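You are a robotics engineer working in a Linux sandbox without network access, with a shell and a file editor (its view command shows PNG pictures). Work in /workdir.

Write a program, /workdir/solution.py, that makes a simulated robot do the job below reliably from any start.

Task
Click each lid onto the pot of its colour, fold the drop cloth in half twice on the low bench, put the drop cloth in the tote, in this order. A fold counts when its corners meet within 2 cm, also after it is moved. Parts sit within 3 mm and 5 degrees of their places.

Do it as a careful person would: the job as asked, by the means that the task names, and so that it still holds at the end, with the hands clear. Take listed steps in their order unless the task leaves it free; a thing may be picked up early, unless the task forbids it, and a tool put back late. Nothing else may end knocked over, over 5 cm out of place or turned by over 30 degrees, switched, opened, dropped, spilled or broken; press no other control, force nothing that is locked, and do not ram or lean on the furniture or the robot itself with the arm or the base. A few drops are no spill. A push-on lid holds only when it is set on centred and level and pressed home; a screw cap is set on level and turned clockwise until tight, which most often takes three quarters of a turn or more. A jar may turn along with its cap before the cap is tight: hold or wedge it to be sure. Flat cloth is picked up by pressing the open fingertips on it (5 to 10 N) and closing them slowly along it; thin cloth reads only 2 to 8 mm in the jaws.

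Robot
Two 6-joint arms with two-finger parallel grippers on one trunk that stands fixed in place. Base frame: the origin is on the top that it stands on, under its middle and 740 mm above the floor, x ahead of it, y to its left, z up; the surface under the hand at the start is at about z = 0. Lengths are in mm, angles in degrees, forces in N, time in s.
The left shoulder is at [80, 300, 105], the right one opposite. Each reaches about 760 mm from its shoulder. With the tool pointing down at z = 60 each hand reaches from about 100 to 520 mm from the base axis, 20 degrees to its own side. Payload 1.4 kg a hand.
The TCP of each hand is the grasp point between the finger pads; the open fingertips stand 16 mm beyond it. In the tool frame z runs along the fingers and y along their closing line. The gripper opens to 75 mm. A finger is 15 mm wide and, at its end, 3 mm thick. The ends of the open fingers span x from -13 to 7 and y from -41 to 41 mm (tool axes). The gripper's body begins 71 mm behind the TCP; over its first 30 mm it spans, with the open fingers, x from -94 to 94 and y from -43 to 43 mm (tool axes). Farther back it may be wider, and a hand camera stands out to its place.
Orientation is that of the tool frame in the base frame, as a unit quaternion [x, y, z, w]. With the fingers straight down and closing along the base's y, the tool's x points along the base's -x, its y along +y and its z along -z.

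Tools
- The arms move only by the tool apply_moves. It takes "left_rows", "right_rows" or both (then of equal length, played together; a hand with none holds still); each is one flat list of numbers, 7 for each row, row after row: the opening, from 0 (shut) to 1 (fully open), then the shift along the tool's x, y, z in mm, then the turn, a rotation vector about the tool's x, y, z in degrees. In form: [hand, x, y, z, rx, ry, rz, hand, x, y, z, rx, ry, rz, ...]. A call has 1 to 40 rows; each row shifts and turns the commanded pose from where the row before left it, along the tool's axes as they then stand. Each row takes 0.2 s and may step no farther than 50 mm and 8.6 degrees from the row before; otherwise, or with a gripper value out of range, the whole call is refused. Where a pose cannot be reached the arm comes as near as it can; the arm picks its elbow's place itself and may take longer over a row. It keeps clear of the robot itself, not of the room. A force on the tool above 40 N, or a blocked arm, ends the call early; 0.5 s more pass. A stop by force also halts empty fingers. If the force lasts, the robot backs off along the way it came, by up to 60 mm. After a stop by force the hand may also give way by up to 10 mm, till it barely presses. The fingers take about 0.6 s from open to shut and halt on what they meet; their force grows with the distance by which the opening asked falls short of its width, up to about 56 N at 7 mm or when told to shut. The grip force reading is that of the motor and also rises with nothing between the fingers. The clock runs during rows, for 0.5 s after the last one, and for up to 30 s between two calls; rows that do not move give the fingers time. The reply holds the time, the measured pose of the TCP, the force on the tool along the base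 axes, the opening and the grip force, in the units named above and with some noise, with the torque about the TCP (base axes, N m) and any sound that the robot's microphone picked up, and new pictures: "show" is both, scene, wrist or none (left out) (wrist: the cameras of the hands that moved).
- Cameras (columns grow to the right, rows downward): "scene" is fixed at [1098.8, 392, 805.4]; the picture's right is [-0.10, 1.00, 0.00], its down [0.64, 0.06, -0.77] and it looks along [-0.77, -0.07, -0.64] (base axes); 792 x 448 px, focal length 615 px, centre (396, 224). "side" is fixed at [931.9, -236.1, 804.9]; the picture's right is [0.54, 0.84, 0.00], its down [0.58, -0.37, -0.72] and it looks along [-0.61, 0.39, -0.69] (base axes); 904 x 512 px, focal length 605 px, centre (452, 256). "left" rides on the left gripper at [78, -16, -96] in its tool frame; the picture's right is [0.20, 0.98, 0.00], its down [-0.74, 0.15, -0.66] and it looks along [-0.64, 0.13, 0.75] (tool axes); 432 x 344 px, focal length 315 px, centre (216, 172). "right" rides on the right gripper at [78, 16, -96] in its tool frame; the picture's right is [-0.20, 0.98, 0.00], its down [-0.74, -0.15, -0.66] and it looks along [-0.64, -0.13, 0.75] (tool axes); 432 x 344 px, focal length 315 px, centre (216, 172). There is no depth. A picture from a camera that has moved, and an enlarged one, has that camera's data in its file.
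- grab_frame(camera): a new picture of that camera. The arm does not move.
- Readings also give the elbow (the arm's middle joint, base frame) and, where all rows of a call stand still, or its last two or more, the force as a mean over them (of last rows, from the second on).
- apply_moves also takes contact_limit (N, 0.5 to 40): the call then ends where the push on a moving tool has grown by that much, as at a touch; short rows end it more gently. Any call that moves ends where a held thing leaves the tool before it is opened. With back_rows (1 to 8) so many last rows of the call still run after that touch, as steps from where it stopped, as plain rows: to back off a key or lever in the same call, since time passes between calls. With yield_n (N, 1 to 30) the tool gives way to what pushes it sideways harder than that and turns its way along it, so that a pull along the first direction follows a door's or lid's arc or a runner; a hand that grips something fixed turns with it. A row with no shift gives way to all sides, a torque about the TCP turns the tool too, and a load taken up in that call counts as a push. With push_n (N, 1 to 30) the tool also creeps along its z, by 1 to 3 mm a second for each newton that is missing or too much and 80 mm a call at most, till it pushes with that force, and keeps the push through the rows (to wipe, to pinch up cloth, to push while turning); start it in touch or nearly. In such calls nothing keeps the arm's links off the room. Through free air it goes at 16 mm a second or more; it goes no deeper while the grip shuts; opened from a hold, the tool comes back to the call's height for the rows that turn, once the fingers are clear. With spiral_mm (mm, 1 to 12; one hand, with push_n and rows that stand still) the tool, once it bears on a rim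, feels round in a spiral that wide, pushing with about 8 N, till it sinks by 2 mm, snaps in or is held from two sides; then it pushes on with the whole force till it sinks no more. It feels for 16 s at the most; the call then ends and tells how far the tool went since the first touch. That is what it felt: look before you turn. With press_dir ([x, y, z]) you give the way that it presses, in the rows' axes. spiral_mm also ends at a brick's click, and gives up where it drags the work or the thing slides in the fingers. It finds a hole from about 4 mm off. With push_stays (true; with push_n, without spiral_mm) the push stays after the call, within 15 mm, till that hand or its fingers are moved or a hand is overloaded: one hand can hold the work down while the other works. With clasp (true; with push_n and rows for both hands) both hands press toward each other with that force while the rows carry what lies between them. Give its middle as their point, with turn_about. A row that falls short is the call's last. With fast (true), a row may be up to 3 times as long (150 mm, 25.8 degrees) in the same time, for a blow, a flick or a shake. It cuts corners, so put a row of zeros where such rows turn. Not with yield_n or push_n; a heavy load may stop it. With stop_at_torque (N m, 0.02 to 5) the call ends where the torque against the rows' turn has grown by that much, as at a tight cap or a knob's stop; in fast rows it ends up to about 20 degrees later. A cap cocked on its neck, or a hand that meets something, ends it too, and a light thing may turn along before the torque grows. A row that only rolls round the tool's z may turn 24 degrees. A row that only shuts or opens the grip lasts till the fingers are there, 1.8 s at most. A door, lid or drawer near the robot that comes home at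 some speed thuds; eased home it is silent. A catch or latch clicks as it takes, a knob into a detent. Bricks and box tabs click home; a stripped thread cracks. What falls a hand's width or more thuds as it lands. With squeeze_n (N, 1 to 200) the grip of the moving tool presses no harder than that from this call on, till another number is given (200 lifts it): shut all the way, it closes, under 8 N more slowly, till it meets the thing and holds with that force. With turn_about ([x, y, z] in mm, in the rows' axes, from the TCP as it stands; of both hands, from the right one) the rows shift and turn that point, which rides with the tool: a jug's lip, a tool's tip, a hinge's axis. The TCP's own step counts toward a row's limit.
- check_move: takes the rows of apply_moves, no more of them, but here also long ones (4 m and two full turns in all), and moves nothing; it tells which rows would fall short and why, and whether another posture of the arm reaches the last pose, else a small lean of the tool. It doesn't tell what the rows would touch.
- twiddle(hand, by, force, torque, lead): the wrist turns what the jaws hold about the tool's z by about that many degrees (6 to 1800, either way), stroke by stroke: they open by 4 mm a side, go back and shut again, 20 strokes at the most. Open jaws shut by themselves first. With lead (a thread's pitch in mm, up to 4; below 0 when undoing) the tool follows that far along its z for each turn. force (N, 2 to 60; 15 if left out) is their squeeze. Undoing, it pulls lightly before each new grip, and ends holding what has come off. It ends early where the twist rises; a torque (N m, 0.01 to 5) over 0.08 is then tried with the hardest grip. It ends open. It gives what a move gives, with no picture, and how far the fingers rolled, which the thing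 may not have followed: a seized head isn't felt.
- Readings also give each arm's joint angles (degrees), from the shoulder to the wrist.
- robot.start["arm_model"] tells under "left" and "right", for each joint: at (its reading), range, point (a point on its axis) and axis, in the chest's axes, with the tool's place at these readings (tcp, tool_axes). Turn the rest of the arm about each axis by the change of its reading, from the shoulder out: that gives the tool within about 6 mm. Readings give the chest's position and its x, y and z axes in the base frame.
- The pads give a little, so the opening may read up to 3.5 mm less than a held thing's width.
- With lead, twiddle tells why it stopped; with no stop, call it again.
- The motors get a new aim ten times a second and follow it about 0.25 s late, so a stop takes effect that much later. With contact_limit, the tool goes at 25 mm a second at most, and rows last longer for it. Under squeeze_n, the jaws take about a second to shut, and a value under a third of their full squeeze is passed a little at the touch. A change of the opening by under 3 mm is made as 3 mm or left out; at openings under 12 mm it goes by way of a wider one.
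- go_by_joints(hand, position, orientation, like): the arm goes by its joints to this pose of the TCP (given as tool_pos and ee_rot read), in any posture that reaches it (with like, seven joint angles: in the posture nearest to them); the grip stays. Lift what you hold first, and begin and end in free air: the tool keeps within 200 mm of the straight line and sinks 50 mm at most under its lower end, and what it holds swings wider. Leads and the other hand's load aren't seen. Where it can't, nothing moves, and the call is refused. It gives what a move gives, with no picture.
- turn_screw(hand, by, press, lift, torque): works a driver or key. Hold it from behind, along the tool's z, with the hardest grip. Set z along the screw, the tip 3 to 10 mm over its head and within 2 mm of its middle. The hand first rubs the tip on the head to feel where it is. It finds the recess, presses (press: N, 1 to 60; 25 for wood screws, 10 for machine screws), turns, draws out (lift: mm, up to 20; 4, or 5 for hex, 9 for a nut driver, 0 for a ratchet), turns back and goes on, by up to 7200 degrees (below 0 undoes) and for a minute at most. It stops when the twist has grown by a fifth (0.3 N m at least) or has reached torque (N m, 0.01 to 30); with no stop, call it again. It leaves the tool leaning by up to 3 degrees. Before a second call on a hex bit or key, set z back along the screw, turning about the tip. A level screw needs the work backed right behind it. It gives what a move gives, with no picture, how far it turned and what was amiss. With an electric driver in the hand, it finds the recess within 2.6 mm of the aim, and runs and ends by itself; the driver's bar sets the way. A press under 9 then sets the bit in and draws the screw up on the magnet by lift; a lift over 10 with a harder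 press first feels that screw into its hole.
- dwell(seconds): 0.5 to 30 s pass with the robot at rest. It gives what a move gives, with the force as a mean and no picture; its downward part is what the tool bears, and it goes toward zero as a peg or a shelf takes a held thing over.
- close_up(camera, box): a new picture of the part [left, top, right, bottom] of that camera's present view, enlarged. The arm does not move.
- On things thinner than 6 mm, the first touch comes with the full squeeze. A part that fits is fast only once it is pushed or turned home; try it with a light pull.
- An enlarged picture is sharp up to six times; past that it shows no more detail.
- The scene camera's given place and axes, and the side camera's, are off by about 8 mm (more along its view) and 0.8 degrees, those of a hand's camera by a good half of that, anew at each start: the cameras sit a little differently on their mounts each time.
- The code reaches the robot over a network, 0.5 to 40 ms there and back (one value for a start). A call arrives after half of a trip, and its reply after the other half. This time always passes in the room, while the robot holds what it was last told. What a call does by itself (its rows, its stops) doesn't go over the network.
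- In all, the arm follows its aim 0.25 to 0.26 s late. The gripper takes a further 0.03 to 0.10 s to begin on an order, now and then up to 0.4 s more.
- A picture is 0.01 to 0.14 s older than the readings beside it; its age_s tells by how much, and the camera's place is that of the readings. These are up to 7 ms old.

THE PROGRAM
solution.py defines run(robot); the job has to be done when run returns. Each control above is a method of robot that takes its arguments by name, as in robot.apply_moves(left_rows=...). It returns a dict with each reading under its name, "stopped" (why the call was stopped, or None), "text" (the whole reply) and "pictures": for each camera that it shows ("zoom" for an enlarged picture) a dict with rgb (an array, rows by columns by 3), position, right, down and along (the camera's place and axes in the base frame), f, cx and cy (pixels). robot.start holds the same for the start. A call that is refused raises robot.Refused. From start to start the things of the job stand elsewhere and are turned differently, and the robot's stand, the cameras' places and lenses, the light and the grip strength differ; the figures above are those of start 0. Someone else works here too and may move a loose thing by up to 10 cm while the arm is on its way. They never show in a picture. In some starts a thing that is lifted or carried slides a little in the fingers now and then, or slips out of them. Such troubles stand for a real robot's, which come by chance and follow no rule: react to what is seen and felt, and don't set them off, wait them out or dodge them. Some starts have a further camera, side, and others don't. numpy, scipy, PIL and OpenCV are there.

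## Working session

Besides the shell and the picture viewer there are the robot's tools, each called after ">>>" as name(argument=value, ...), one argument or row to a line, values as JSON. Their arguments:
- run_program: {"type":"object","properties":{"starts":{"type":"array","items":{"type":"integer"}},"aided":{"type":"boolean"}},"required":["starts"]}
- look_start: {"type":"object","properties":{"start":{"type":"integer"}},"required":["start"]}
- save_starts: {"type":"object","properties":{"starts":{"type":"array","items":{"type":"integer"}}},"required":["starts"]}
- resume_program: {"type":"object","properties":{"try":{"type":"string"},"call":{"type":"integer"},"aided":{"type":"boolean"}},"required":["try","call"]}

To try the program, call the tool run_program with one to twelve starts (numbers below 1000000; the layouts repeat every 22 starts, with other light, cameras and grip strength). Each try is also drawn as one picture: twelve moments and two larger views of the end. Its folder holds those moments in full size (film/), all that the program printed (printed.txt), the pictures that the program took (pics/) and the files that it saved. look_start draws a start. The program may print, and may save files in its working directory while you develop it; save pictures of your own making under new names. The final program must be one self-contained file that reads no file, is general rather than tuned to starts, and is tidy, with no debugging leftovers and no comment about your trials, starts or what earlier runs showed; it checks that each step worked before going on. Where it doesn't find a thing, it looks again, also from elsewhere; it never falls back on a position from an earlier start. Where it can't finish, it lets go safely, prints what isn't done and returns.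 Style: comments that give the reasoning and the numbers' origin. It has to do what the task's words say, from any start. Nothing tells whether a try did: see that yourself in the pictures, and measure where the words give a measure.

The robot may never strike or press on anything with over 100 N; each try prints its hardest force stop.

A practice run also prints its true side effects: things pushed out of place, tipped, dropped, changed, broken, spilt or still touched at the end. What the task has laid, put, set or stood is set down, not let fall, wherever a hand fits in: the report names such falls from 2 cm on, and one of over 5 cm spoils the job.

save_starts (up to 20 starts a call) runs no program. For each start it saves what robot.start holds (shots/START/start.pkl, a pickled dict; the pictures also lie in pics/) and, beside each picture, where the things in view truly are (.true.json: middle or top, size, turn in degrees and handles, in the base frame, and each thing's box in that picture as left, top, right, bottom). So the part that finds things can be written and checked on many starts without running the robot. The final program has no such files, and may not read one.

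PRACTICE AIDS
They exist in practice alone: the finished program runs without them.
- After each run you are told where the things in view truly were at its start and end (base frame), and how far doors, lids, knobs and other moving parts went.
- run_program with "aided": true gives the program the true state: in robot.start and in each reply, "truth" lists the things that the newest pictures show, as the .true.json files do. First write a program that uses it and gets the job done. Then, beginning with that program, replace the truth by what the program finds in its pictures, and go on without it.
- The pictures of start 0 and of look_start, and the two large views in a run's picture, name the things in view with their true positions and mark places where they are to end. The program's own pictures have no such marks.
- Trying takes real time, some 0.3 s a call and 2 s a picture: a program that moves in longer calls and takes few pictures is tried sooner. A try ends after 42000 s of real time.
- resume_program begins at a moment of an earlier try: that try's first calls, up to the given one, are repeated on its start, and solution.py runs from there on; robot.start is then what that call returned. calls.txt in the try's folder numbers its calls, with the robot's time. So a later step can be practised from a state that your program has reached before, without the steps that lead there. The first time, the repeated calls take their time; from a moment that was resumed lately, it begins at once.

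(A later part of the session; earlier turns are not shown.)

>>> resume_program(
  try="085_start19",
  call=216,
  aided=true,
)

```text
start 19: the program ran to its end; ended at 889 s after 350 calls; force stops 0; side effects: drop cloth is still touched; picture: runs/089_start19/film.png
truly, at the start (base frame, mm): pot lid middle [409.0, -248.0, 19.0], turned 120.0 degrees; pot lid middle [485.0, -239.0, 19.0], turned 90.0 degrees; pot lid middle [245.0, -239.0, 19.0], turned 90.0 degrees; pot lid middle [320.0, -264.0, 19.0], turned -15.0 degrees; drop cloth middle [352.0, 167.0, 27.0], its own corners [[292.0, 277.0, 1.0], [335.0, 172.0, 1.0], [292.0, 75.0, 1.0], [402.0, 119.0, 53.0]], 15% lying open; low bench top [200.0, 180.0, 0.0], turned 90.0 degrees; tote top [400.0, 551.0, 4.0], turned 109.0 degrees; paint pot board middle [365.0, -185.0, 9.0], turned 90.0 degrees; paint pot strip middle [365.0, -149.0, 33.0], turned 90.0 degrees; tote middle [400.0, 551.0, 30.0], turned 109.0 degrees
truly, at the end (base frame, mm): pot lid middle [409.0, -248.0, 19.0], turned 120.0 degrees; pot lid middle [485.0, -239.0, 19.0], turned 90.0 degrees; pot lid middle [245.0, -239.0, 19.0], turned 90.0 degrees; pot lid middle [320.0, -264.0, 19.0], turned -15.0 degrees; drop cloth middle [346.0, 148.0, 49.0], its own corners [[306.0, 24.0, 11.0], [298.0, 211.0, 30.0], [258.0, 91.0, 3.0], [325.0, -31.0, 13.0]], 22% lying open; low bench top [200.0, 180.0, 0.0], turned 90.0 degrees; tote top [400.0, 551.0, 4.0], turned 109.0 degrees; paint pot strip middle [365.0, -149.0, 33.0], turned 90.0 degrees; paint pot board middle [365.0, -185.0, 9.0], turned 90.0 degrees; tote middle [400.0, 551.0, 30.0], turned 109.0 degrees
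saved short after own call 10
saved nipped after own call 57
saved once after own call 109
saved twice after own call 206
saved in after own call 263
[]
```

```bash
cd /workdir; sh dev/nt.sh 089 200 | grep -E "##|measured|top fit|TROUBLE|goal|strain|shove|packet|clear|rim|tote|no squ|!" | tail -70
```

```text
0: ! 377.20 None ['taken']
10: ## span 325 t=397 [[380,307,520],[372,5,540],[492,-39,72],[473,264,60]] [('l',0,18,1.9,'F'),('r',1,17,1.9,'F')]
13: ## hang t=400 [[277,379,512],[154,86,501],[191,73,15],[329,386,36]] [('l',0,21,1.9,'F'),('r',1,16,1.5,'F')]
18: ## half t=408 [[601,228,253],[465,-45,244],[226,17,1],[356,349,1]] [('l',0,18,1.5,'F'),('r',1,16,1.5,'F')]
22: strain 0.50 planned 0.50
27: ## put t=420 [[517,243,27],[354,-29,13],[226,17,1],[356,349,1]] []
57: ## nipped t=460 [[500,238,25],[341,-34,13],[238,27,10],[352,320,2]] [('l',3,6,1.9,'F'),('r',2,7,1.9,'F')]
61: ## hang t=467 [[330,400,38],[162,96,21],[149,93,504],[289,375,499]] [('l',3,11,1.9,'F'),('r',2,11,1.5,'F')]
66: ## half t=474 [[386,380,7],[229,70,3],[467,-55,231],[604,223,239]] [('l',3,7,1.9,'F'),('r',2,12,1.5,'F')]
70: strain 11.11 planned 5.20
77: placed left [-0.8 0.1 -0.5] yaw off -1.67 inset [19. -6.1 0. ] lower Corner([382.9 388.7] in -68 hems [1.9 0.2]) clear 30.78
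81: placed right [1.7 1.6 0.6] yaw off -0.86 inset [19. -0.4 0. ] lower Corner([222.7 73.2] in 21 hems [2.2 1.5]) clear 38.17
84: ## placed t=498 [[384,381,8],[229,70,3],[244,78,14],[388,367,11]] [('l',3,5,1.9,'F'),('r',2,6,1.5,'F')]
88: ## folded t=501 [[383,382,1],[229,71,3],[231,74,14],[385,375,3]] []
99: ## patted t=514 [[382,382,1],[221,71,2],[219,72,3],[385,370,3]] []
105: top fit 0.91 [81.9 90.6]
105: # measured [-1.8 -1.8 0. ] left tip [33. -3.9 81.4] o 75.10 {0: [7,1,0],3: [20,1,2]}
109: top fit 0.97 [97.]
109: # measured [-2.5 0.4 0. ] left tip [ 7.8 -2.7 82.3] o 75.10 {1: [2,1,1],2: [0,2,2]}
133: ## side 229 t=566 [[375,358,1],[269,87,38],[269,88,38],[375,346,3]] [('l',1,10,1.9,'r'),('r',1,192,1.9,'r')]
136: ## dragged t=570 [[319,229,1],[219,29,204],[219,31,204],[319,217,3]] [('l',1,8,1.9,'r'),('r',1,186,1.9,'r')]
142: ## creep t=577 [[318,227,1],[282,131,70],[278,131,71],[318,215,3]] [('l',1,9,2.2,'r'),('r',1,189,1.9,'r')]
147: ## creep t=582 [[318,227,1],[313,147,48],[310,147,49],[318,215,3]] [('l',1,9,2.2,'r'),('r',1,182,1.9,'r')]
152: ## creep t=585 [[318,227,1],[322,172,38],[319,171,39],[318,215,3]] [('l',1,10,2.2,'r'),('r',1,183,1.9,'r')]
159: ## placed t=594 [[320,242,1],[326,212,21],[323,213,23],[320,231,2]] [('l',1,8,2.2,'r'),('r',1,195,1.9,'r')]
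164: ## folded t=598 [[319,242,1],[320,222,11],[318,238,19],[319,230,3]] []
177: top fit 0.96 [70.1 89.5 93. 96. ]
177: # measured [17.7 -2.8 0. ] left tip [21.1 -4.3 82.2] o 74.70 {0: [4,3,0],1: [21,-1,9],2: [4,1,10],3: [20,0,1]}
190: top fit 0.97 [97.1 49.9]
190: # measured [ 6.7 12.4 0. ] left tip [ 3.9 8.1 83.6] o 75.10 {0: [-4,22,0],1: [11,16,14],2: [0,19,17],3: [4,18,1]}
204: top fit 0.98 [62. 97.8]
204: # measured [4.9 9.9 0. ] left tip [ 6.1 0.5 82.6] o 75.10 {0: [-7,23,0],1: [8,13,14],2: [-2,21,18],3: [3,18,1]}
206: ## squared t=662 [[309,257,1],[305,240,15],[309,252,19],[308,246,2]] []
209: tote 1.00 [397.7 556.1 -0.1]
212: packet 25.60 1 [368.4 123.5 0. ] 244.57 expected [367.7 101.2 0. ] 241.57
212: goal [415. 123.1 0. ] 320.53 2.12
212: strain [18.9] [0.5]
212: shove [46.6 -0.4 0. ] 0.00 cost 0.64 230 0
217: shoved [-4.4 -2. -8.9] [-3.8,1.8,2.5]
221: ## shoved t=687 [[348,255,1],[345,237,15],[349,249,19],[347,243,2]] []
224: packet 24.53 1 [409.2 121.2 0. ] 244.57 expected [418.2 116.9 0. ] 244.57
224: goal [415. 123.1 0. ] 320.53 1.10
224: strain [23.1] [0.5]
224: shove [0. 0. 0.] 83.55 cost 1.71 290 5
229: shoved [-20.4 0.9 -8.2] [0.8,-0.6,7.0]
233: ## shoved t=712 [[259,133,1],[275,120,14],[265,129,19],[269,127,2]] []
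236: packet 22.94 5 [403.8 125.1 0. ] 306.02 expected [407.8 120.6 0. ] 311.42
236: goal [415. 123.1 0. ] 320.53 1.23
236: strain [3.6] [0.5]
249: ## scooped t=737 [[266,144,1],[279,128,15],[271,141,18],[275,137,2]] [('l',1,185,3.7,'r')]
249: clear 36.46
252: ## stow t=744 [[329,394,34],[347,372,28],[331,385,45],[341,397,37]] [('l',3,203,3.3,'r')]
254: tote 0.54 [398.1 554.9 -0.1]
254: clear 19.19
257: ## stow t=747 [[365,492,5],[366,480,14],[357,500,12],[378,500,6]] [('l',3,198,3.7,'r')]
259: rim 97 []
266: tote 0.94 [397.8 556. -0.1]
268: ## stowed t=755 [[365,491,5],[366,479,15],[357,500,12],[377,499,6]] []
272: top fit 0.97 [73.8 57.4 82.1 78.4 97.1]
272: # measured [ 9.5 -8.8 0. ] left tip [-20.8 60.3 81.7] o 74.40 {0: [18,-2,4],1: [15,-13,14],2: [14,9,11],3: [32,2,5]}
285: top fit 0.96 [82.4 73.1 65.6 74.4 70. 77.2 77.2 95.9]
285: # measured [ 11.7 -15.2 0. ] left tip [ -9.8 -21.4 77.8] o 74.70 {0: [15,-8,4],1: [15,-20,17],2: [10,1,13],3: [29,0,5]}
298: top fit 0.96 [87. 58.5 63.4 56.3 71.7 81.4 81.4 96.1]
298: # measured [ 10.6 -12.7 0. ] left tip [-10. -5.1 79.5] o 74.70 {0: [10,-1,4],1: [13,-16,25],2: [13,6,25],3: [20,7,5]}
302: tote 0.95 [397.8 556.1 -0.1]
304: ## end t=804 [[347,502,5],[352,487,26],[349,509,26],[356,511,6]] []
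306: rim 100 []
321: ## out t=825 [[461,500,210],[402,511,361],[402,595,263],[496,592,167]] [('l',1,149,2.2,'r')]
350: ## tail t=889 [[306,24,11],[298,211,30],[258,91,3],[325,-31,13]] [('l',1,136,2.2,'r'),('r',3,11,2.2,'N')]
```

```bash
cd /workdir/dev; cat ks.py kept.py | cut -c1-220; python3 - <<'E'
from kept import *
for i,s in enumerate(shots('089')): print(i,s.call,s.tag,'H' if s.hand else 'F',s.rgb.shape[:2],int(s.f),end=' | ')
E
```

```text
"""ks.py RUN regex cols [width]: kept shots whose 'name tag H|F' matches; fixed ones cropped round the cloth"""
from kept import *
import re
cols=int(sys.argv[3]);W=int(sys.argv[4]) if len(sys.argv)>4 else 1700//cols
ims=[]
for s in shots(sys.argv[1]):
    t='%s %s %s'%(s.name,s.tag,'H' if s.hand else 'F')
    if not re.search(sys.argv[2],t): continue
    im=s.rgb
    if not s.hand and s.corners is not None:
        P=np.vstack([s.corners,[s.middle],2*np.array(s.middle)-s.corners]);u=s.pixel(P);c=(u.min(0)+u.max(0))/2;h=max(np.ptp(u[:,0])/2,np.ptp(u[:,1])/2/.8)+90/s.mm_per_pixel(P.mean(0));k=W/2/h
        im=cv2.warpAffine(im,np.array([[k,0,W/2-k*c[0]],[0,k,W*.4-k*c[1]]]),(W,int(W*.8)),flags=cv2.INTER_CUBIC)
    else: im=cv2.resize(im,(W,int(W*im.shape[0]/im.shape[1])),interpolation=cv2.INTER_AREA)[:int(W*.8)].copy()
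    ims.append(label(im,t[4:-2]))
print(len(ims));sheet(ims,cols,'/workdir/view/a.png')
import sys,glob,pickle,numpy as np,cv2
sys.path.insert(0,'/workdir/dev')
import lib
from cam import sheet
np.set_printoptions(precision=1,suppress=True,linewidth=170)
def shots(pat):
    out=[]
    for f in sorted(glob.glob('/workdir/runs/'+pat+'*/kept.pkl')):
        h=open(f,'rb')
        while True:
            try: d=pickle.load(h)
            except EOFError: break
            s=lib.Shot.__new__(lib.Shot);s.__dict__.update(d);s.size=np.array(s.rgb.shape[1::-1])
            s.hidden=np.unpackbits(d['hidden'])[:s.size.prod()].reshape(s.rgb.shape[:2]);s.name=f.split('/')[-2].replace('_start','/')+':%d'%s.call
            out.append(s)
    return out
def label(im,t): cv2.putText(im,t,(3,12),0,.42,(255,0,255),1);return im
0 10 span 325 F (448, 792) 615 | 1 10 span 325 F (512, 904) 703 | 2 13 hang F (448, 792) 615 | 3 13 hang F (512, 904) 703 | 4 16  H (344, 432) 314 | 5 18 half F (448, 792) 615 | 6 18 half F (512, 904) 703 | 7 21  H (344, 432) 314 | 8 22  H (344, 432) 314 | 9 27 put F (448, 792) 615 | 10 27 put F (512, 904) 703 | 11 39  H (344, 432) 314 | 12 46 shut H (344, 432) 314 | 13 49  H (344, 432) 314 | 14 55 shut H (344, 432) 314 | 15 57 nipped F (448, 792) 615 | 16 57 nipped F (512, 904) 703 | 17 61 hang F (448, 792) 615 | 18 61 hang F (512, 904) 703 | 19 64  H (344, 432) 314 | 20 66 half F (448, 792) 615 | 21 66 half F (512, 904) 703 | 22 69  H (344, 432) 314 | 23 70  H (344, 432) 314 | 24 72  H (344, 432) 314 | 25 73  H (344, 432) 314 | 26 78 placed H (344, 432) 314 | 27 82 placed H (344, 432) 314 | 28 84 placed F (448, 792) 615 | 29 84 placed F (512, 904) 703 | 30 88 folded F (448, 792) 615 | 31 88 folded F (512, 904) 703 | 32 99 patted F (448, 792) 615 | 33 99 patted F (512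, 904) 703 | 34 104  H (344, 432) 314 | 35 105  H (344, 432) 475 | 36 108  H (344, 432) 314 | 37 109  H (344, 432) 491 | 38 112  H (344, 432) 314 | 39 118 shut H (344, 432) 314 | 40 120  H (344, 432) 314 | 41 124  H (344, 432) 314 | 42 131 shut H (344, 432) 314 | 43 133 side 229 F (448, 792) 615 | 44 133 side 229 F (512, 904) 703 | 45 136 dragged F (448, 792) 615 | 46 136 dragged F (512, 904) 703 | 47 139  H (344, 432) 314 | 48 140  H (344, 432) 314 | 49 142 creep F (448, 792) 615 | 50 142 creep F (512, 904) 703 | 51 144  H (344, 432) 314 | 52 145  H (344, 432) 314 | 53 147 creep F (448, 792) 615 | 54 147 creep F (512, 904) 703 | 55 149  H (344, 432) 314 | 56 150  H (344, 432) 314 | 57 152 creep F (448, 792) 615 | 58 152 creep F (512, 904) 703 | 59 159 placed F (448, 792) 615 | 60 159 placed F (512, 904) 703 | 61 164 folded F (448, 792) 615 | 62 164 folded F (512, 904) 703 | 63 176  H (344, 432) 314 | 64 177  H (344, 432) 484 | 65 180  H (344, 432) 314 | 66 189  H (344, 432) 314 | 67 190  H (344, 432) 503 | 68 193  H (344, 432) 314 | 69 203  H (344, 432) 314 | 70 204  H (344, 432) 484 | 71 206 squared F (448, 792) 615 | 72 206 squared F (512, 904) 703 | 73 212  F (448, 792) 922 | 74 212  F (512, 904) 1905 | 75 221 shoved F (448, 792) 615 | 76 221 shoved F (512, 904) 703 | 77 224  F (448, 792) 981 | 78 224  F (512, 904) 1915 | 79 233 shoved F (448, 792) 615 | 80 233 shoved F (512, 904) 703 | 81 236  F (448, 792) 967 | 82 236  F (512, 904) 1905 | 83 239  H (344, 432) 314 | 84 245 shut H (344, 432) 314 | 85 247  H (344, 432) 314 | 86 249 scooped F (448, 792) 615 | 87 249 scooped F (512, 904) 703 | 88 252 stow F (448, 792) 615 | 89 252 stow F (512, 904) 703 | 90 257 stow F (448, 792) 615 | 91 257 stow F (512, 904) 703 | 92 259 rim F (448, 792) 1044 | 93 259 rim F (512, 904)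 1698 | 94 268 stowed F (448, 792) 615 | 95 268 stowed F (512, 904) 703 | 96 271  H (344, 432) 314 | 97 272  H (344, 432) 544 | 98 275  H (344, 432) 314 | 99 284  H (344, 432) 314 | 100 285  H (344, 432) 515 | 101 288  H (344, 432) 314 | 102 297  H (344, 432) 314 | 103 298  H (344, 432) 539 | 104 304 end F (448, 792) 615 | 105 304 end F (512, 904) 703 | 106 306 rim F (448, 792) 1044 | 107 306 rim F (512, 904) 1698 | 108 309  H (344, 432) 314 | 109 312  H (344, 432) 314 | 110 318 shut H (344, 432) 314 | 111 321 out F (448, 792) 615 | 112 321 out F (512, 904) 703 | 113 328  H (344, 432) 314 | 114 336  H (344, 432) 314 | 115 338  H (344, 432) 314 | 116 341  H (344, 432) 314 | 117 348 shut H (344, 432) 314 | 118 350 tail F (448, 792) 615 | 119 350 tail F (512, 904) 703 | 
```

```bash
cd /workdir/dev; cat > ki.py <<'E'
"""ki.py RUN cols width idx...: kept shots by index"""
from kept import *
S=shots(sys.argv[1]);W=int(sys.argv[3]);ims=[]
for i in map(int,sys.argv[4:]):
    s=S[i];im=s.rgb
    if not s.hand:
        P=np.vstack([s.corners,[s.middle],2*np.array(s.middle)-s.corners]);u=s.pixel(P);c=(u.min(0)+u.max(0))/2;h=max(np.ptp(u[:,0])/2,np.ptp(u[:,1])/2/.8)+70/s.mm_per_pixel(P.mean(0));k=W/2/h
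        im=cv2.warpAffine(im,np.array([[k,0,W/2-k*c[0]],[0,k,W*.4-k*c[1]]]),(W,int(W*.8)),flags=cv2.INTER_CUBIC)
    else: im=cv2.resize(im,(W,int(W*.8)),interpolation=cv2.INTER_AREA)
    ims.append(label(im,'%d:%d %s'%(i,s.call,s.tag)))
sheet(ims,int(sys.argv[2]),'/workdir/view/a.png')
E
python3 ki.py 089 4 400 35 64 67 70 74 82 89 95 97 100 103 107
```

```text
(no output)
```

View /workdir/view/a.png

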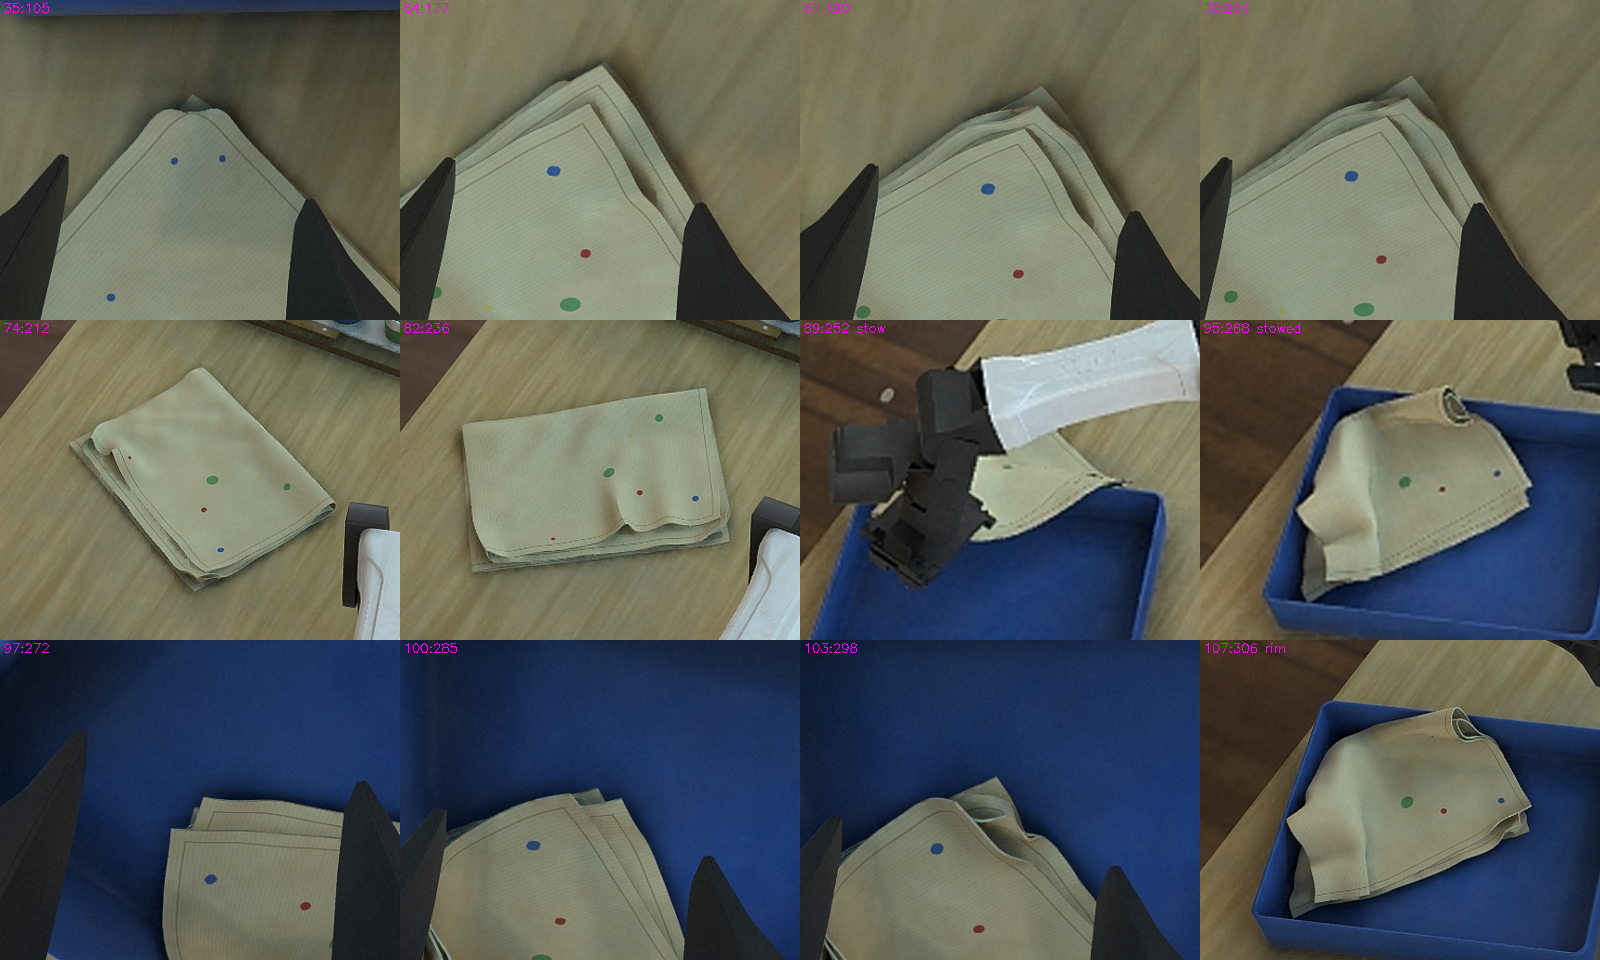

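```bash
cd /workdir; ls -t exp | head -30 | tr '\n' ' '; for f in $(ls -t exp/n*.py | head -3); do echo "--- $f"; cut -c1-220 $f; done; for r in 086 087 088; do echo == $r; grep -E "  # |TRIAL|SQUARE|## (folded|patted|side)" runs/${r}_*/notes.txt | cut -c1-150 | head -48; done
```

```text
_x.py lab_nip.py n2.py n1.py util.py lab_crease.py lab_way.py lab_twist.py lab_drag.py lab_turn.py f3.py f2.py f1.py lab_stow.py cross.py lab_cross.py lab_flip.py lab_sweep.py lab_pinch.py c1.py c0.py e4.py sol020.py e3.py e2.py e1.py --- exp/n2.py
def main(robot):
    m=setup(robot);lower=fold1(m);f,width=m.frame_of(lower)
    for a,t,l in ((m.left,3,0),(m.right,2,1)):
        square(m,a,lower[a],t,l,fence=m.fence(a,f,width-20));see(m,'squared')
    m.carry({arm:[at_height(arm.tip,110)] for arm in m.arms})
    lower=m.fold_again(lower)
    m.among(m.drapes(50),lambda:m.park(lower[m.near].place[None],[m.far]))
    square(m,m.near,lower[m.near],1,0,4);see(m,'squared')
    m.pat({m.near:lower[m.near]});see(m,'end',m.near,lower[m.near])
--- exp/n1.py
def setup(robot,run='085_start19',name='short'):
    m=load(robot,run,Stower,name);m.take(robot.start)
    for a in m.arms: a.wound=np.zeros(6)
    return m
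def main(robot):
    m=setup(robot);frame=m.plan_fold()
    lower=m.double_over(frame,WIDTH,m.strain_at_edge,both_ways=True)
    width=m.change_ends(lower)
    lower=m.double_over(frame,width,m.strain_of_both_folds)
    m.set_down_on(lower);see(m,'folded')
    m.pat(lower);see(m,'patted')
    for a in m.arms: see(m,'patted',a,lower[a])
    m.carry({arm:[at_height(arm.tip,110)] for arm in m.arms})
    frame,length=m.frame_of(lower);side=m.side_of(frame);near=m.near
    m.among(m.drapes(50),lambda:m.park(side(0,HALF_LONG)[None],[m.far]))
    c=m.take_stack(near,m.corner_of(near,side,HALF_LONG),nip(2,-side.side),spread=15)
    note('behind',m.left_behind(near,c));see(m,'up',near,c,False)
    see(m,'end')
== 086
33:   # pressed right tip [ 9.9 -0.5  2.5] o 40.30 {2: [2, -7, 0]}
36:   # shut right tip [21.1 -1.4  3.7] o 1.50 {2: [21, -7, 1]}
43:   # pressed left tip [12.6 -2.9 -3.3] o 42.20 {3: [3, -4, 0]}
46:   # shut left tip [29.4 -0.5 -1.2] o 1.90 {3: [32, -1, 2]}
63:   # near 10 left tip [44.9 -2.6 12.6] o 1.90 {0: [3, -6, 0], 3: [47, -3, 15]}
64:   # near 10 right tip [ 48.6 -10.   16.4] o 1.50 {1: [8, -7, 2], 2: [50, -15, 15]}
66:   # near 0 left tip [40.  -1.9  9.5] o 1.90 {0: [3, -6, 0], 3: [42, -2, 13]}
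67:   # near 0 right tip [ 47.7 -12.1  12.7] o 1.50 {1: [8, -8, 2], 2: [50, -18, 11]}
72:   # pinned left tip [32.8 -5.  -1.9] o 1.90 {0: [2, -7, 0], 3: [35, -4, 2]}
78:   # pinned right tip [31.1  0.1  6.8] o 1.50 {1: [-6, 6, 2], 2: [34, -6, 6]}
83:   # opened left tip [19.4 -6.2 -1. ] o 37.00 {0: [2, -4, 0], 3: [33, -4, 1]}
88:   # opened right tip [33.8  0.9  6.3] o 35.90 {1: [-14, 7, 2], 2: [30, 4, 13]}
91: ## folded t=497 [[386, 394, 1], [187, 104, 3], [219, 111, 8], [392, 368, 3]] sides [351  33 309  26] []
102: ## patted t=510 [[383, 392, 1], [181, 105, 3], [207, 111, 3], [389, 365, 2]] sides [350  26 312  27] []
103:   # patted left tip [12.7 -1.7 45.8] o 44.80 {0: [4, -12, 0], 3: [31, -13, 1]}
104:   # patted right tip [ 8.6 -1.5 43.6] o 45.50 {1: [-19, 9, 2], 2: [8, 8, 2]}
114:   # pressed left tip [ 9.8  2.2 -1.2] o 40.30 {1: [4, 5, 2], 2: [31, 5, 2]}
117:   # shut left tip [26.2  0.2 -1.1] o 1.50 {1: [25, 3, 9], 2: [30, 3, 2]}
119:   # up left tip [69.2  1.3 27. ] o 1.50 {}
== 087
15: TRIAL right (19, 0.6, 3)
22:   # pressed right tip [ 5.1 -0.   2. ] o 27.40 {2: [2, -7, 0]}
25:   # shut right tip [11.7 -1.7  3.5] o 0.40 {2: [10, -6, 0]}
34:   # pressed right tip [ 2.9 -1.6  2.2] o 28.10 {2: [5, -5, 0]}
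37:   # shut right tip [ 8.7 -1.5  3.8] o 0.00 {2: [6, -5, -1]}
47:   # pressed right tip [ 4.4 -1.   2.7] o 28.10 {2: [3, -5, 0]}
50:   # shut right tip [ 8.6 -1.4  3.8] o 0.00 {2: [8, -6, -1]}
63:   # pressed right tip [2.6 0.9 2.6] o 28.10 {2: [0, -6, 0]}
66:   # shut right tip [9.3 0.4 4.1] o 0.00 {2: [8, -7, 0]}
== 088
35:   # shut right tip [16.2 -1.2  3. ] o 1.90 {2: [16, -5, 8]}
44:   # shut left tip [19.3 -5.3 -2.8] o 1.90 {3: [24, -7, 1]}
70:   # near left tip [27.7 -3.  16. ] o 1.90 {0: [3, -4, 0], 3: [30, -5, 19]}
71:   # near right tip [24.  -1.2 16.5] o 1.50 {1: [4, -5, 2], 2: [24, -5, 24]}
74:   # placed left tip [19.  -5.5  8.5] o 1.90 {0: [-1, -7, 0], 3: [22, -7, 12]}
78:   # placed right tip [21.6  1.3  7.5] o 1.50 {1: [5, -2, 2], 2: [23, -2, 15]}
84: ## folded t=496 [[371, 347, 1], [258, 17, 2], [259, 13, 3], [371, 338, 4]] sides [348   4 343   9] []
85:   # rel left tip [13.  -6.3 44.4] o 44.80 {0: [-2, -9, 0], 3: [6, -12, 3]}
86:   # rel right tip [ 3.  -9.3 36.5] o 45.50 {1: [6, -8, 1], 2: [5, -12, 2]}
97: ## patted t=511 [[370, 347, 1], [256, 17, 2], [257, 14, 3], [364, 345, 1]] sides [349   3 347   6] []
98: SQUARE left d [-0.7 -6.3  0. ] n 3.95
101: SQUARE right d [-0.4 -3.1  0. ] n 1.97
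115:   # shut left tip [15.2  0.9 -0.8] o 1.90 {1: [13, 7, 10], 2: [12, -3, 17]}
128:   # shut right tip [16.5 -1.4  1.9] o 2.20 {}
130: ## side 223 t=553 [[367, 328, 1], [299, 44, 36], [303, 35, 45], [360, 320, 2]] sides [294  13 293  10] [('l', 1, 12, 1.9, 'r'), ('r', 2, 184, 2.2
163: ## folded t=596 [[331, 216, 1], [328, 194, 9], [330, 212, 9], [322, 211, 1]] sides [23 18 11 10] []
172: ## patted t=606 [[331, 216, 1], [327, 197, 9], [330, 213, 7], [322, 211, 1]] sides [21 16 10 10] []
175: SQUARE left d [17.3 -8.8  0. ] n 19.42
178:   # before left tip [ 31.7 -20.1  40. ] o 49.60 {0: [2, 2, 0], 1: [19, -8, 8], 2: [5, 1, 6], 3: [4, -8, 0]}
182:   # pressed left tip [ 18.9 -13.9  -1.2] o 49.20 {0: [2, 2, 0], 1: [19, -8, 8], 2: [5, 1, 7], 3: [4, -8, 0]}
184:   # drawn left tip [ 13.4 -11.3  -2.1] o 25.50 {0: [4, 2, 0], 1: [14, -4, 8], 2: [8, -1, 8], 3: [4, -7, 0]}
187:   # after left tip [18.2 -2.1 42. ] o 25.50 {0: [3, 3, 0], 1: [14, -5, 9], 2: [4, 2, 6], 3: [4, -7, 0]}
197:   # end left tip [ 8.8 -2.  44. ] o 45.50 {0: [-16, 3, 0], 1: [-3, -5, 8], 2: [-14, 2, 6], 3: [-14, -6, 0]}
```

```bash
cd /workdir; cat dev/off.py | cut -c1-220; python3 dev/off.py 085 | cut -c1-250; python3 dev/off.py 084 | cut -c1-250
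```

```text
"""off.py RUN: fold-1 offsets (ahead, inward-across, up) of top vs lower"""
import sys,glob,re,numpy as np,json
for f in sorted(glob.glob('/workdir/runs/%s*/notes.txt'%sys.argv[1])):
    out=[]
    for l in open(f):
        m=re.match(r'(\d+): ## (placed|folded|patted|squared\S*|ironed) t=\d+ (\[\[.*?\]\])',l)
        if not m: continue
        c=np.array(json.loads(m[3]),float)
        if np.linalg.norm(c[0]-c[1])<250: continue
        lo,hi=([0,1],[3,2]) if c[[0,1],2].sum()<c[[2,3],2].sum() else ([3,2],[0,1])
        e=c[lo[1]]-c[lo[0]];e[2]=0;w=np.linalg.norm(e);e/=w;a=np.cross([0,0,1],e);a*=np.sign(a[0])
        out.append('%s '%m[2]+' '.join('c%d(%3d %3d %2d)'%(h,(c[h]-c[l])@a,(c[h]-c[l])@e*s,c[h][2]) for l,h,s in zip(lo,hi,(1,-1)))+' w%d'%w+('\n      ' if m[2]=='patted' else ' |'))
    print('%-5s'%f.split('/')[-2][9:],' '.join(out).rstrip())
0     
1     placed c0( 19  16 26) c1( 27  17 11) w343 | folded c0( 16   4 21) c1( 17   5  3) w343 | patted c0(  8   0  7) c1( 16   8  3) w345
10    placed c0( 31   7 18) c1( 17  20 10) w349 | folded c0( 21   5 23) c1(  7  12  3) w349 | patted c0(  0  -2  7) c1( 10  14  3) w349
12    placed c0( 11   5 27) c1( 15  14 19) w334 | folded c0( -4  -3 15) c1(  6   4  5) w340 | patted c0(-12  -7  8) c1(  5   4  5) w339
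13    placed c3( 24  18 23) c2( 35  21 24) w348 | folded c3( 11   9 14) c2( 18  -1  6) w348 | patted c3( 10   8 13) c2( 15  -1  6) w349
14    placed c0(  7   2 27) c1( 22  18  8) w337 | folded c0(-12 -12 10) c1(  8  10  3) w337 | patted c0(-13 -12  7) c1(  8  12  3) w338
15    placed c0( 40  19  4) c1( 26  17 15) w349 | folded c0( 21   0  4) c1( 15  10  3) w349 | patted c0( 16  -4  2) c1( 13  11  3) w349
19    placed c3( 21  16 12) c2( 13  17 15) w347 | folded c3(  5   6  3) c2(  4   4 15) w347 | patted c3(  5   6  3) c2(  1   1  4) w351
3     placed c3( 15  25 13) c2( 36   1 10) w345 | folded c3(  6  16  3) c2( 12 -14  2) w345 | patted c3( 10  20  3) c2( 13 -15  3) w346
       placed c3(  3  23  3) c2( 42   6 14) w347 | placed c3( 23  15 11) c2(  9  19 18) w351 | folded c3( 11   9  3) c2(  6  21  5) w350 | patted c3( 14  13  3) c2(  1   3  5) w352
5     placed c3( 14  19 19) c2(-10   9 17) w321 | folded c3(  1   2 10) c2(-19   6 24) w322 | patted c3(  0   1  9) c2(-24  -3 17) w321
       placed c3(  1   2  9) c2( -3   0 36) w320 |
6     
7     placed c3( 13  23  2) c2( 18  23 34) w351 | folded c3( 11  20  3) c2(  0  -1  7) w348 | patted c3( 10  20  3) c2( -1   0  7) w352
0     
1     
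10    
12    
13    
14    
19    
3     
6     
7     
```

```bash
cd /workdir; cat > exp/lab_iron.py <<'E'
def offs(m,text,f,arm):
    m.hand_shot(arm)
    if not [t for t in m.robot.truth if t['name']=='drop cloth']: m.fixed_shots()
    c=truth_corners(m);R=turn(2,f.yaw)
    note('  #',text,'0->3',(c[3]-c[0])@R,'1->2',(c[2]-c[1])@R,'0->1',(c[1]-c[0])@R,'c0',c[0])
def iron(m,arm,places,yaw,f,force=10):
    m.set_jaws({arm:JAW})
    for k,place in enumerate(places):
        tool=m.plan_touch(arm,place,yaw,spread=5,both_ways=True,opening=75)
        if k==0: m.among(m.drapes(35),lambda:m.travel(arm,arm.for_tip(place+42*UP,tool)))
        else: m.follow({arm:joint_line(arm.q,arm.for_tip(place+42*UP,tool))},150)
        m.straight(arm,place+9*UP-tool@TIP,tool,speed=60,rest=1);m.bear(arm,-force*UP);m.wait(arm,2)
        keep(m,m.hand_shot(arm),'iron');offs(m,'pressed %s'%(arm.tip-place),f,arm)
        m.bear(arm,0*UP,2);m.dip(arm,-40);offs(m,'lifted',f,arm)
_shut=Hands.shut_on_cloth;FOLLOW=[None]
_close=Spreader.close_on
def close_on(s,arm,corner,pinch,tool):
    FOLLOW[0]=along(corner.inward) if pinch.tilt>3*DEG else None
    return _close(s,arm,corner,pinch,tool)
def shut(s,arm,force):
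    if FOLLOW[0] is not None:
        line=at_height(arm.pose[1][:,1],0);s.draw_finger(arm,(arm.opening-13)*line*np.sign(line@FOLLOW[0]))
    return _shut(s,arm,force)
Spreader.close_on=close_on;Hands.shut_on_cloth=shut
def sq(s,arm,corner,layers,wanted):
    c,o=s.measure_stack(arm,corner,layers);return c,norm(o)
Folder.square_up=sq
E
(cat exp/lab_nip.py exp/lab_iron.py; cat <<'E'
PATIENCE=100
def main(robot):
    m=setup(robot);near,far=m.near,m.far
    frame=m.plan_fold();frame.origin=frame(15)
    lower=m.double_over(frame,WIDTH,m.strain_at_edge,both_ways=True)
    width=m.change_ends(lower)
    lower=m.double_over(frame,width,m.strain_of_both_folds)
    f,width=m.frame_of(lower)
    for a in m.arms: a.hold.inset=a.hold.inset-14*along(f.yaw-lower[a].inward)
    m.set_down_on(lower);see(m,'folded');offs(m,'folded',f,near)
    m.pat({a:Corner(c.place-12*along(f.yaw),c.inward) for a,c in lower.items()});offs(m,'patted',f,near)
    m.carry({arm:[at_height(arm.tip,110)] for arm in m.arms})
    m.among(m.drapes(50),lambda:m.park(square_round(f(120,175),120,60,0)))
    for s in m.fixed_shots(box_corners(f(120,175),[220,220,5])): keep(m,s,'before')
    f,width=m.frame_of(lower)
    iron(m,near,[f(236,width-50),f(236,50),f(236,width/2-35),f(236,width/2+35)],f.yaw,f)
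    m.among(m.drapes(50),lambda:m.park(square_round(f(120,175),120,60,0)))
    for s in m.fixed_shots(box_corners(f(120,175),[220,220,5])): keep(m,s,'after')
    for a in m.arms: lower[a]=m.measure_stack(near,lower[a],2)[0]
    lower=m.fold_again(lower);offs(m,'twice',f,near)
    p=m.find_packet(m.packet_of(lower))
    iron(m,near,[p(76,72),p(76,-72),p(76,0)],p.yaw,f)
    p=m.find_packet(p)
    m.measure_stack(near,m.packet_corner(p,1),4)
E
) | sh mk.sh
```

```text
(no output)
```

>>> resume_program(
  try="085_start19",
  call=216,
  aided=true,
)

```text
start 19: the program crashed; ended at 508 s after 93 calls; force stops 0; side effects: none; picture: runs/090_start19/film.png
truly, at the start (base frame, mm): pot lid middle [409.0, -248.0, 19.0], turned 120.0 degrees; pot lid middle [485.0, -239.0, 19.0], turned 90.0 degrees; pot lid middle [245.0, -239.0, 19.0], turned 90.0 degrees; pot lid middle [320.0, -264.0, 19.0], turned -15.0 degrees; drop cloth middle [352.0, 167.0, 27.0], its own corners [[292.0, 277.0, 1.0], [335.0, 172.0, 1.0], [292.0, 75.0, 1.0], [402.0, 119.0, 53.0]], 15% lying open; low bench top [200.0, 180.0, 0.0], turned 90.0 degrees; tote top [400.0, 551.0, 4.0], turned 109.0 degrees; paint pot board middle [365.0, -185.0, 9.0], turned 90.0 degrees; paint pot strip middle [365.0, -149.0, 33.0], turned 90.0 degrees; tote middle [400.0, 551.0, 30.0], turned 109.0 degrees
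truly, at the end (base frame, mm): pot lid middle [409.0, -248.0, 19.0], turned 120.0 degrees; pot lid middle [485.0, -239.0, 19.0], turned 90.0 degrees; pot lid middle [245.0, -239.0, 19.0], turned 90.0 degrees; pot lid middle [320.0, -264.0, 19.0], turned -15.0 degrees; drop cloth middle [401.0, 144.0, 3.0], its own corners [[376.0, 351.0, 1.0], [222.0, 33.0, 3.0], [216.0, 27.0, 8.0], [357.0, 346.0, 1.0]], 50% lying open; low bench top [200.0, 180.0, 0.0], turned 90.0 degrees; tote top [400.0, 551.0, 4.0], turned 109.0 degrees; paint pot board middle [365.0, -185.0, 9.0], turned 90.0 degrees; paint pot strip middle [365.0, -149.0, 33.0], turned 90.0 degrees; filler spreader middle [-331.0, 707.0, 169.0], turned -85.0 degrees; tote middle [400.0, 551.0, 30.0], turned 109.0 degrees
Traceback (most recent call last):
  File "solution.py", line 3389, in run
    main(robot if type(robot).__name__ == 'Replay' else Recorder(robot))
    ~~~~^^^^^^^^^^^^^^^^^^^^^^^^^^^^^^^^^^^^^^^^^^^^^^^^^^^^^^^^^^^^^^^^
  File "solution.py", line 3533, in main
    iron(m,near,[f(236,width-50),f(236,50),f(236,width/2-35),f(236,width/2+35)],f.yaw,f)
    ~~~~^^^^^^^^^^^^^^^^^^^^^^^^^^^^^^^^^^^^^^^^^^^^^^^^^^^^^^^^^^^^^^^^^^^^^^^^^^^^^^^^
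  File "solution.py", line 3499, in iron
    tool=m.plan_touch(arm,place,yaw,spread=5,both_ways=True,opening=75)
  File "solution.py", line 1771, in plan_touch
    raise Trouble(f"the cloth lies out of the {arm.name} hand's reach")
<run_path>.Trouble: the cloth lies out of the left hand's reach
```

```bash
cd /workdir; sh dev/nt.sh 090 170 | grep -E "#|TROUBLE|packet|!" | tail -70; cd dev;  python3 - <<'E'
from kept import *
for i,s in enumerate(shots('090')):
    if s.f>400 and s.f not in (615,703) and not 614<s.f<616 and not 702<s.f<705 or s.tag in('iron','shut'): print(i,s.call,s.tag,'H' if s.hand else 'F',int(s.f),end=' | ')
E
```

```text
0: ! 377.20 None ['taken']
3: ## hang t=384 [[290,374,507],[166,83,498],[218,61,13],[333,388,31]] [('l',0,20,1.5,'F'),('r',1,17,1.5,'F')]
8: ## half t=391 [[610,221,250],[479,-51,243],[227,26,1],[379,347,1]] [('l',0,17,1.5,'F'),('r',1,16,1.5,'F')]
17: ## put t=404 [[487,290,19],[354,-31,13],[227,26,1],[379,347,1]] []
35: # shut right tip [16.8 -1.2 3. ] o 1.90 {2: [16,-1,13]}
44: # shut left tip [18.4 -4.3 -2.7] o 1.90 {3: [23,-4,1]}
46: ## nipped t=444 [[468,286,19],[340,-37,13],[237,38,14],[369,316,2]] [('l',3,6,1.9,'F'),('r',2,10,1.9,'F')]
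50: ## hang t=451 [[343,403,49],[173,107,23],[159,89,497],[301,364,502]] [('l',3,9,1.9,'F'),('r',2,17,1.9,'F')]
55: ## half t=458 [[385,347,1],[257,24,3],[476,-56,245],[615,214,239]] [('l',3,5,1.9,'F'),('r',2,15,1.9,'F')]
61: # near left tip [ 27.5 -23. 16.2] o 1.90 {0: [11,-21,0],3: [29,-22,19]}
62: # near right tip [30.6 -4.5 19. ] o 1.90 {1: [5,-7,2],2: [31,-3,30]}
66: # placed left tip [ 9.8 -13.5 6.6] o 1.90 {0: [5,-19,0],3: [13,-12,10]}
70: # placed right tip [14.8 14.9 9.8] o 1.90 {1: [-3,17,2],2: [17,17,22]}
72: ## placed t=481 [[383,355,1],[221,50,3],[239,57,23],[387,344,11]] [('l',3,4,1.9,'F'),('r',2,12,1.9,'F')]
76: ## folded t=484 [[377,351,1],[225,34,2],[223,29,11],[361,344,1]] []
77: # folded 0->3 [-11.9 -12.8 0. ] 1->2 [ 0.1 -5.4 9. ] 0->1 [ -13.9 -351.3 1. ] c0 [377. 351. 1.]
87: # patted 0->3 [-15.5 -12.1 0. ] 1->2 [-3.1 -7.9 5. ] 0->1 [ -15.3 -353. 2. ] c0 [376. 351. 1.]
10 35 shut H 314 | 12 44 shut H 314 | 30 92 before F 1040 | 31 92 before F 2156 | 
```

```bash
cd /workdir; python3 - <<'E'
s=open('exp/_x.py').read()
s=s.replace("    iron(m,near,[f(236,width-50)","    ff=m.from_front;m.from_front=lambda p:ff(p)+80;note('front',ff(f(236,width)))\n    iron(m,near,[f(236,width-50)").replace("    for a in m.arms: lower[a]=m.measure_stack","    del m.from_front\n    for a in m.arms: lower[a]=m.measure_stack")
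open('exp/_x.py','w').write(s)
E
cp exp/_x.py exp/i1_full.py; python3 build.py exp/_x.py
```

```text
(no output)
```

>>> resume_program(
  try="085_start19",
  call=216,
  aided=true,
)

```text
start 19: the program ran to its end; ended at 723 s after 251 calls; force stops 0; side effects: none; picture: runs/091_start19/film.png
truly, at the start (base frame, mm): pot lid middle [409.0, -248.0, 19.0], turned 120.0 degrees; pot lid middle [485.0, -239.0, 19.0], turned 90.0 degrees; pot lid middle [245.0, -239.0, 19.0], turned 90.0 degrees; pot lid middle [320.0, -264.0, 19.0], turned -15.0 degrees; drop cloth middle [352.0, 167.0, 27.0], its own corners [[292.0, 277.0, 1.0], [335.0, 172.0, 1.0], [292.0, 75.0, 1.0], [402.0, 119.0, 53.0]], 15% lying open; low bench top [200.0, 180.0, 0.0], turned 90.0 degrees; tote top [400.0, 551.0, 4.0], turned 109.0 degrees; paint pot board middle [365.0, -185.0, 9.0], turned 90.0 degrees; paint pot strip middle [365.0, -149.0, 33.0], turned 90.0 degrees; tote middle [400.0, 551.0, 30.0], turned 109.0 degrees
truly, at the end (base frame, mm): pot lid middle [409.0, -248.0, 19.0], turned 120.0 degrees; pot lid middle [485.0, -239.0, 19.0], turned 90.0 degrees; pot lid middle [245.0, -239.0, 19.0], turned 90.0 degrees; pot lid middle [320.0, -264.0, 19.0], turned -15.0 degrees; drop cloth middle [385.0, 120.0, 4.0], its own corners [[337.0, 257.0, 1.0], [323.0, 229.0, 8.0], [333.0, 251.0, 8.0], [332.0, 258.0, 1.0]], 27% lying open; low bench top [200.0, 180.0, 0.0], turned 90.0 degrees; tote top [400.0, 551.0, 4.0], turned 109.0 degrees; paint pot board middle [365.0, -185.0, 9.0], turned 90.0 degrees; paint pot strip middle [365.0, -149.0, 33.0], turned 90.0 degrees; tote middle [400.0, 551.0, 30.0], turned 109.0 degrees
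saved twice after own call 212
```

```bash
cd /workdir; sh dev/nt.sh 091 170 | grep -E "#|TROUBLE|packet|!|front" | tail -n +14; cd dev; cat > kl.py <<'E'
from kept import *
S=shots(sys.argv[1]);wide={int(S[0].f),int(S[1].f)}
for i,s in enumerate(S):
    if s.f>400 and int(s.f) not in wide or s.hand and s.tag: print(i,s.call,s.tag,'H' if s.hand else 'F',end=' | ')
E
python3 kl.py 091
```

```text
70: ## placed t=476 [[385,384,1],[230,75,3],[241,80,10],[386,366,11]] [('l',3,4,1.9,'F'),('r',2,5,1.5,'F')]
74: ## folded t=479 [[385,384,1],[230,74,3],[230,77,17],[380,380,1]] []
75: # folded 0->3 [-2.6 -5.9 0. ] 1->2 [-1.4 2.7 14. ] 0->1 [ 7.9 -346.5 2. ] c0 [385. 384. 1.]
85: # patted 0->3 [-7.6 -0.6 0. ] 1->2 [-3.1 -0.5 2. ] 0->1 [ 3.5 -351.1 1. ] c0 [385. 384. 1.]
90: front -9.82
97: # pressed [-7. 1.8 -2.7] 0->3 [-7.6 -0.6 0. ] 1->2 [-3.1 -0.5 2. ] 0->1 [ 0.4 -351.1 1. ] c0 [385. 384. 1.]
100: # lifted 0->3 [-6.7 -0.1 0. ] 1->2 [-2.7 0.9 2. ] 0->1 [ 0.4 -351.1 1. ] c0 [385. 384. 1.]
106: # pressed [-2.1 4.2 -2.1] 0->3 [-6.7 -0.1 0. ] 1->2 [-2.7 0.9 2. ] 0->1 [ 0.4 -351.1 1. ] c0 [385. 384. 1.]
109: # lifted 0->3 [-6.7 -0.1 0. ] 1->2 [-2.7 0.9 2. ] 0->1 [ 0.4 -351.1 1. ] c0 [385. 384. 1.]
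115: # pressed [-1.5 -1.1 -2.9] 0->3 [-6.7 -0.1 0. ] 1->2 [-2.7 0.9 2. ] 0->1 [ 0.4 -351.1 1. ] c0 [385. 384. 1.]
118: # lifted 0->3 [-6.7 -0.1 0. ] 1->2 [-2.7 0.9 2. ] 0->1 [ 0.4 -351.1 1. ] c0 [385. 384. 1.]
124: # pressed [-6.4 0.9 -3. ] 0->3 [-6.7 -0.1 0. ] 1->2 [-2.7 0.9 2. ] 0->1 [ 0.4 -351.1 1. ] c0 [385. 384. 1.]
127: # lifted 0->3 [-6.7 -0.1 0. ] 1->2 [-2.7 0.9 2. ] 0->1 [ 0.4 -351.1 1. ] c0 [385. 384. 1.]
134: # measured [-2.5 0.4 0. ] left tip [30. 11.3 85.4] o 75.10 {0: [9,4,0],3: [4,0,0]}
138: # measured [-2.5 0.4 0. ] left tip [14.4 -8.6 82.4] o 75.10 {1: [3,0,1],2: [2,3,3]}
148: # shut left tip [22.3 3.5 -0.7] o 2.20 {1: [21,5,9],2: [22,7,11]}
162: # shut right tip [20.9 1.5 2.4] o 2.20 {}
164: ## side 232 t=603 [[381,368,1],[280,92,39],[280,93,41],[375,367,1]] [('l',1,9,2.2,'r'),('r',1,183,2.2,'r')]
167: ## dragged t=607 [[328,231,1],[226,31,204],[225,33,205],[322,231,1]] [('l',1,8,2.2,'r'),('r',1,185,2.2,'r')]
173: ## creep t=615 [[327,229,1],[282,137,70],[278,138,71],[321,228,1]] [('l',1,9,2.2,'r'),('r',1,193,2.2,'r')]
178: ## creep t=620 [[327,229,1],[314,153,48],[311,153,50],[321,229,1]] [('l',1,9,2.2,'r'),('r',1,185,2.2,'r')]
183: ## creep t=624 [[327,229,1],[324,172,37],[320,172,40],[321,229,1]] [('l',1,9,2.2,'r'),('r',1,185,2.2,'r')]
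192: ## placed t=635 [[336,256,1],[335,212,20],[332,212,23],[331,257,1]] [('l',1,9,2.2,'r'),('r',1,193,2.2,'r')]
197: ## folded t=643 [[337,256,1],[331,229,9],[332,250,9],[332,257,1]] []
210: # measured [21.6 -6.7 0. ] left tip [ 28.1 -11.8 83.3] o 74.70 {0: [3,8,0],1: [26,-4,7],2: [6,2,7],3: [0,3,0]}
212: ## squared t=664 [[337,256,1],[330,231,8],[332,251,8],[332,258,1]] []
213: # twice 0->3 [-5.4 -0.5 0. ] 1->2 [-7.4 18.7 0. ] 0->1 [ 5.3 -25.4 7. ] c0 [337. 256. 1.]
216: packet 25.55 1 [384.3 117.5 0. ] 241.10 expected [381.5 113.4 0. ] 235.10
223: # pressed [-4.4 0.7 0.2] 0->3 [-5.4 -0.5 0. ] 1->2 [-3.4 21.9 0. ] 0->1 [ 2.2 -28.1 7. ] c0 [337. 256. 1.]
226: # lifted 0->3 [-5.4 -0.5 0. ] 1->2 [-3.4 21.9 0. ] 0->1 [ 2.2 -28.1 7. ] c0 [337. 256. 1.]
232: # pressed [-3.4 2.8 2.3] 0->3 [-5.4 -0.5 0. ] 1->2 [-2.1 23.7 0. ] 0->1 [ 0.4 -31.3 7. ] c0 [337. 256. 1.]
235: # lifted 0->3 [-5.4 -0.5 0. ] 1->2 [-1.7 25. 0. ] 0->1 [ 0.4 -31.3 7. ] c0 [337. 256. 1.]
241: # pressed [-0.5 1.4 -0.1] 0->3 [-4.9 -1.4 0. ] 1->2 [-0.8 25.5 0. ] 0->1 [ 0. -32.6 7. ] c0 [337. 257. 1.]
244: # lifted 0->3 [-4.9 -1.4 0. ] 1->2 [-1.2 24.1 0. ] 0->1 [ 0.4 -31.3 7. ] c0 [337. 257. 1.]
247: packet 22.99 4 [382.2 118.7 0. ] 239.60 expected [384.3 117.5 0. ] 241.10
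251: # measured [ 24.4 -14.5 0. ] left tip [ 6.5 -17. 83.9] o 74.70 {0: [4,4,0],1: [29,-14,7],2: [9,-1,7],3: [2,-1,0]}
10 35 shut H | 12 44 shut H | 24 66 placed H | 25 68 placed H | 30 90 before F | 31 90 before F | 32 96 iron H | 33 105 iron H | 34 114 iron H | 35 123 iron H | 36 130 after F | 37 130 after F | 39 134  H | 41 138  H | 43 148 shut H | 46 162 shut H | 68 210  H | 71 216  F | 72 216  F | 73 222 iron H | 74 231 iron H | 75 240 iron H | 76 247  F | 77 247  F | 79 251  H | 
```

```bash
cd /workdir/dev; python3 ki.py 091 3 540 31 37 68 72 77 71
```

```text
(no output)
```

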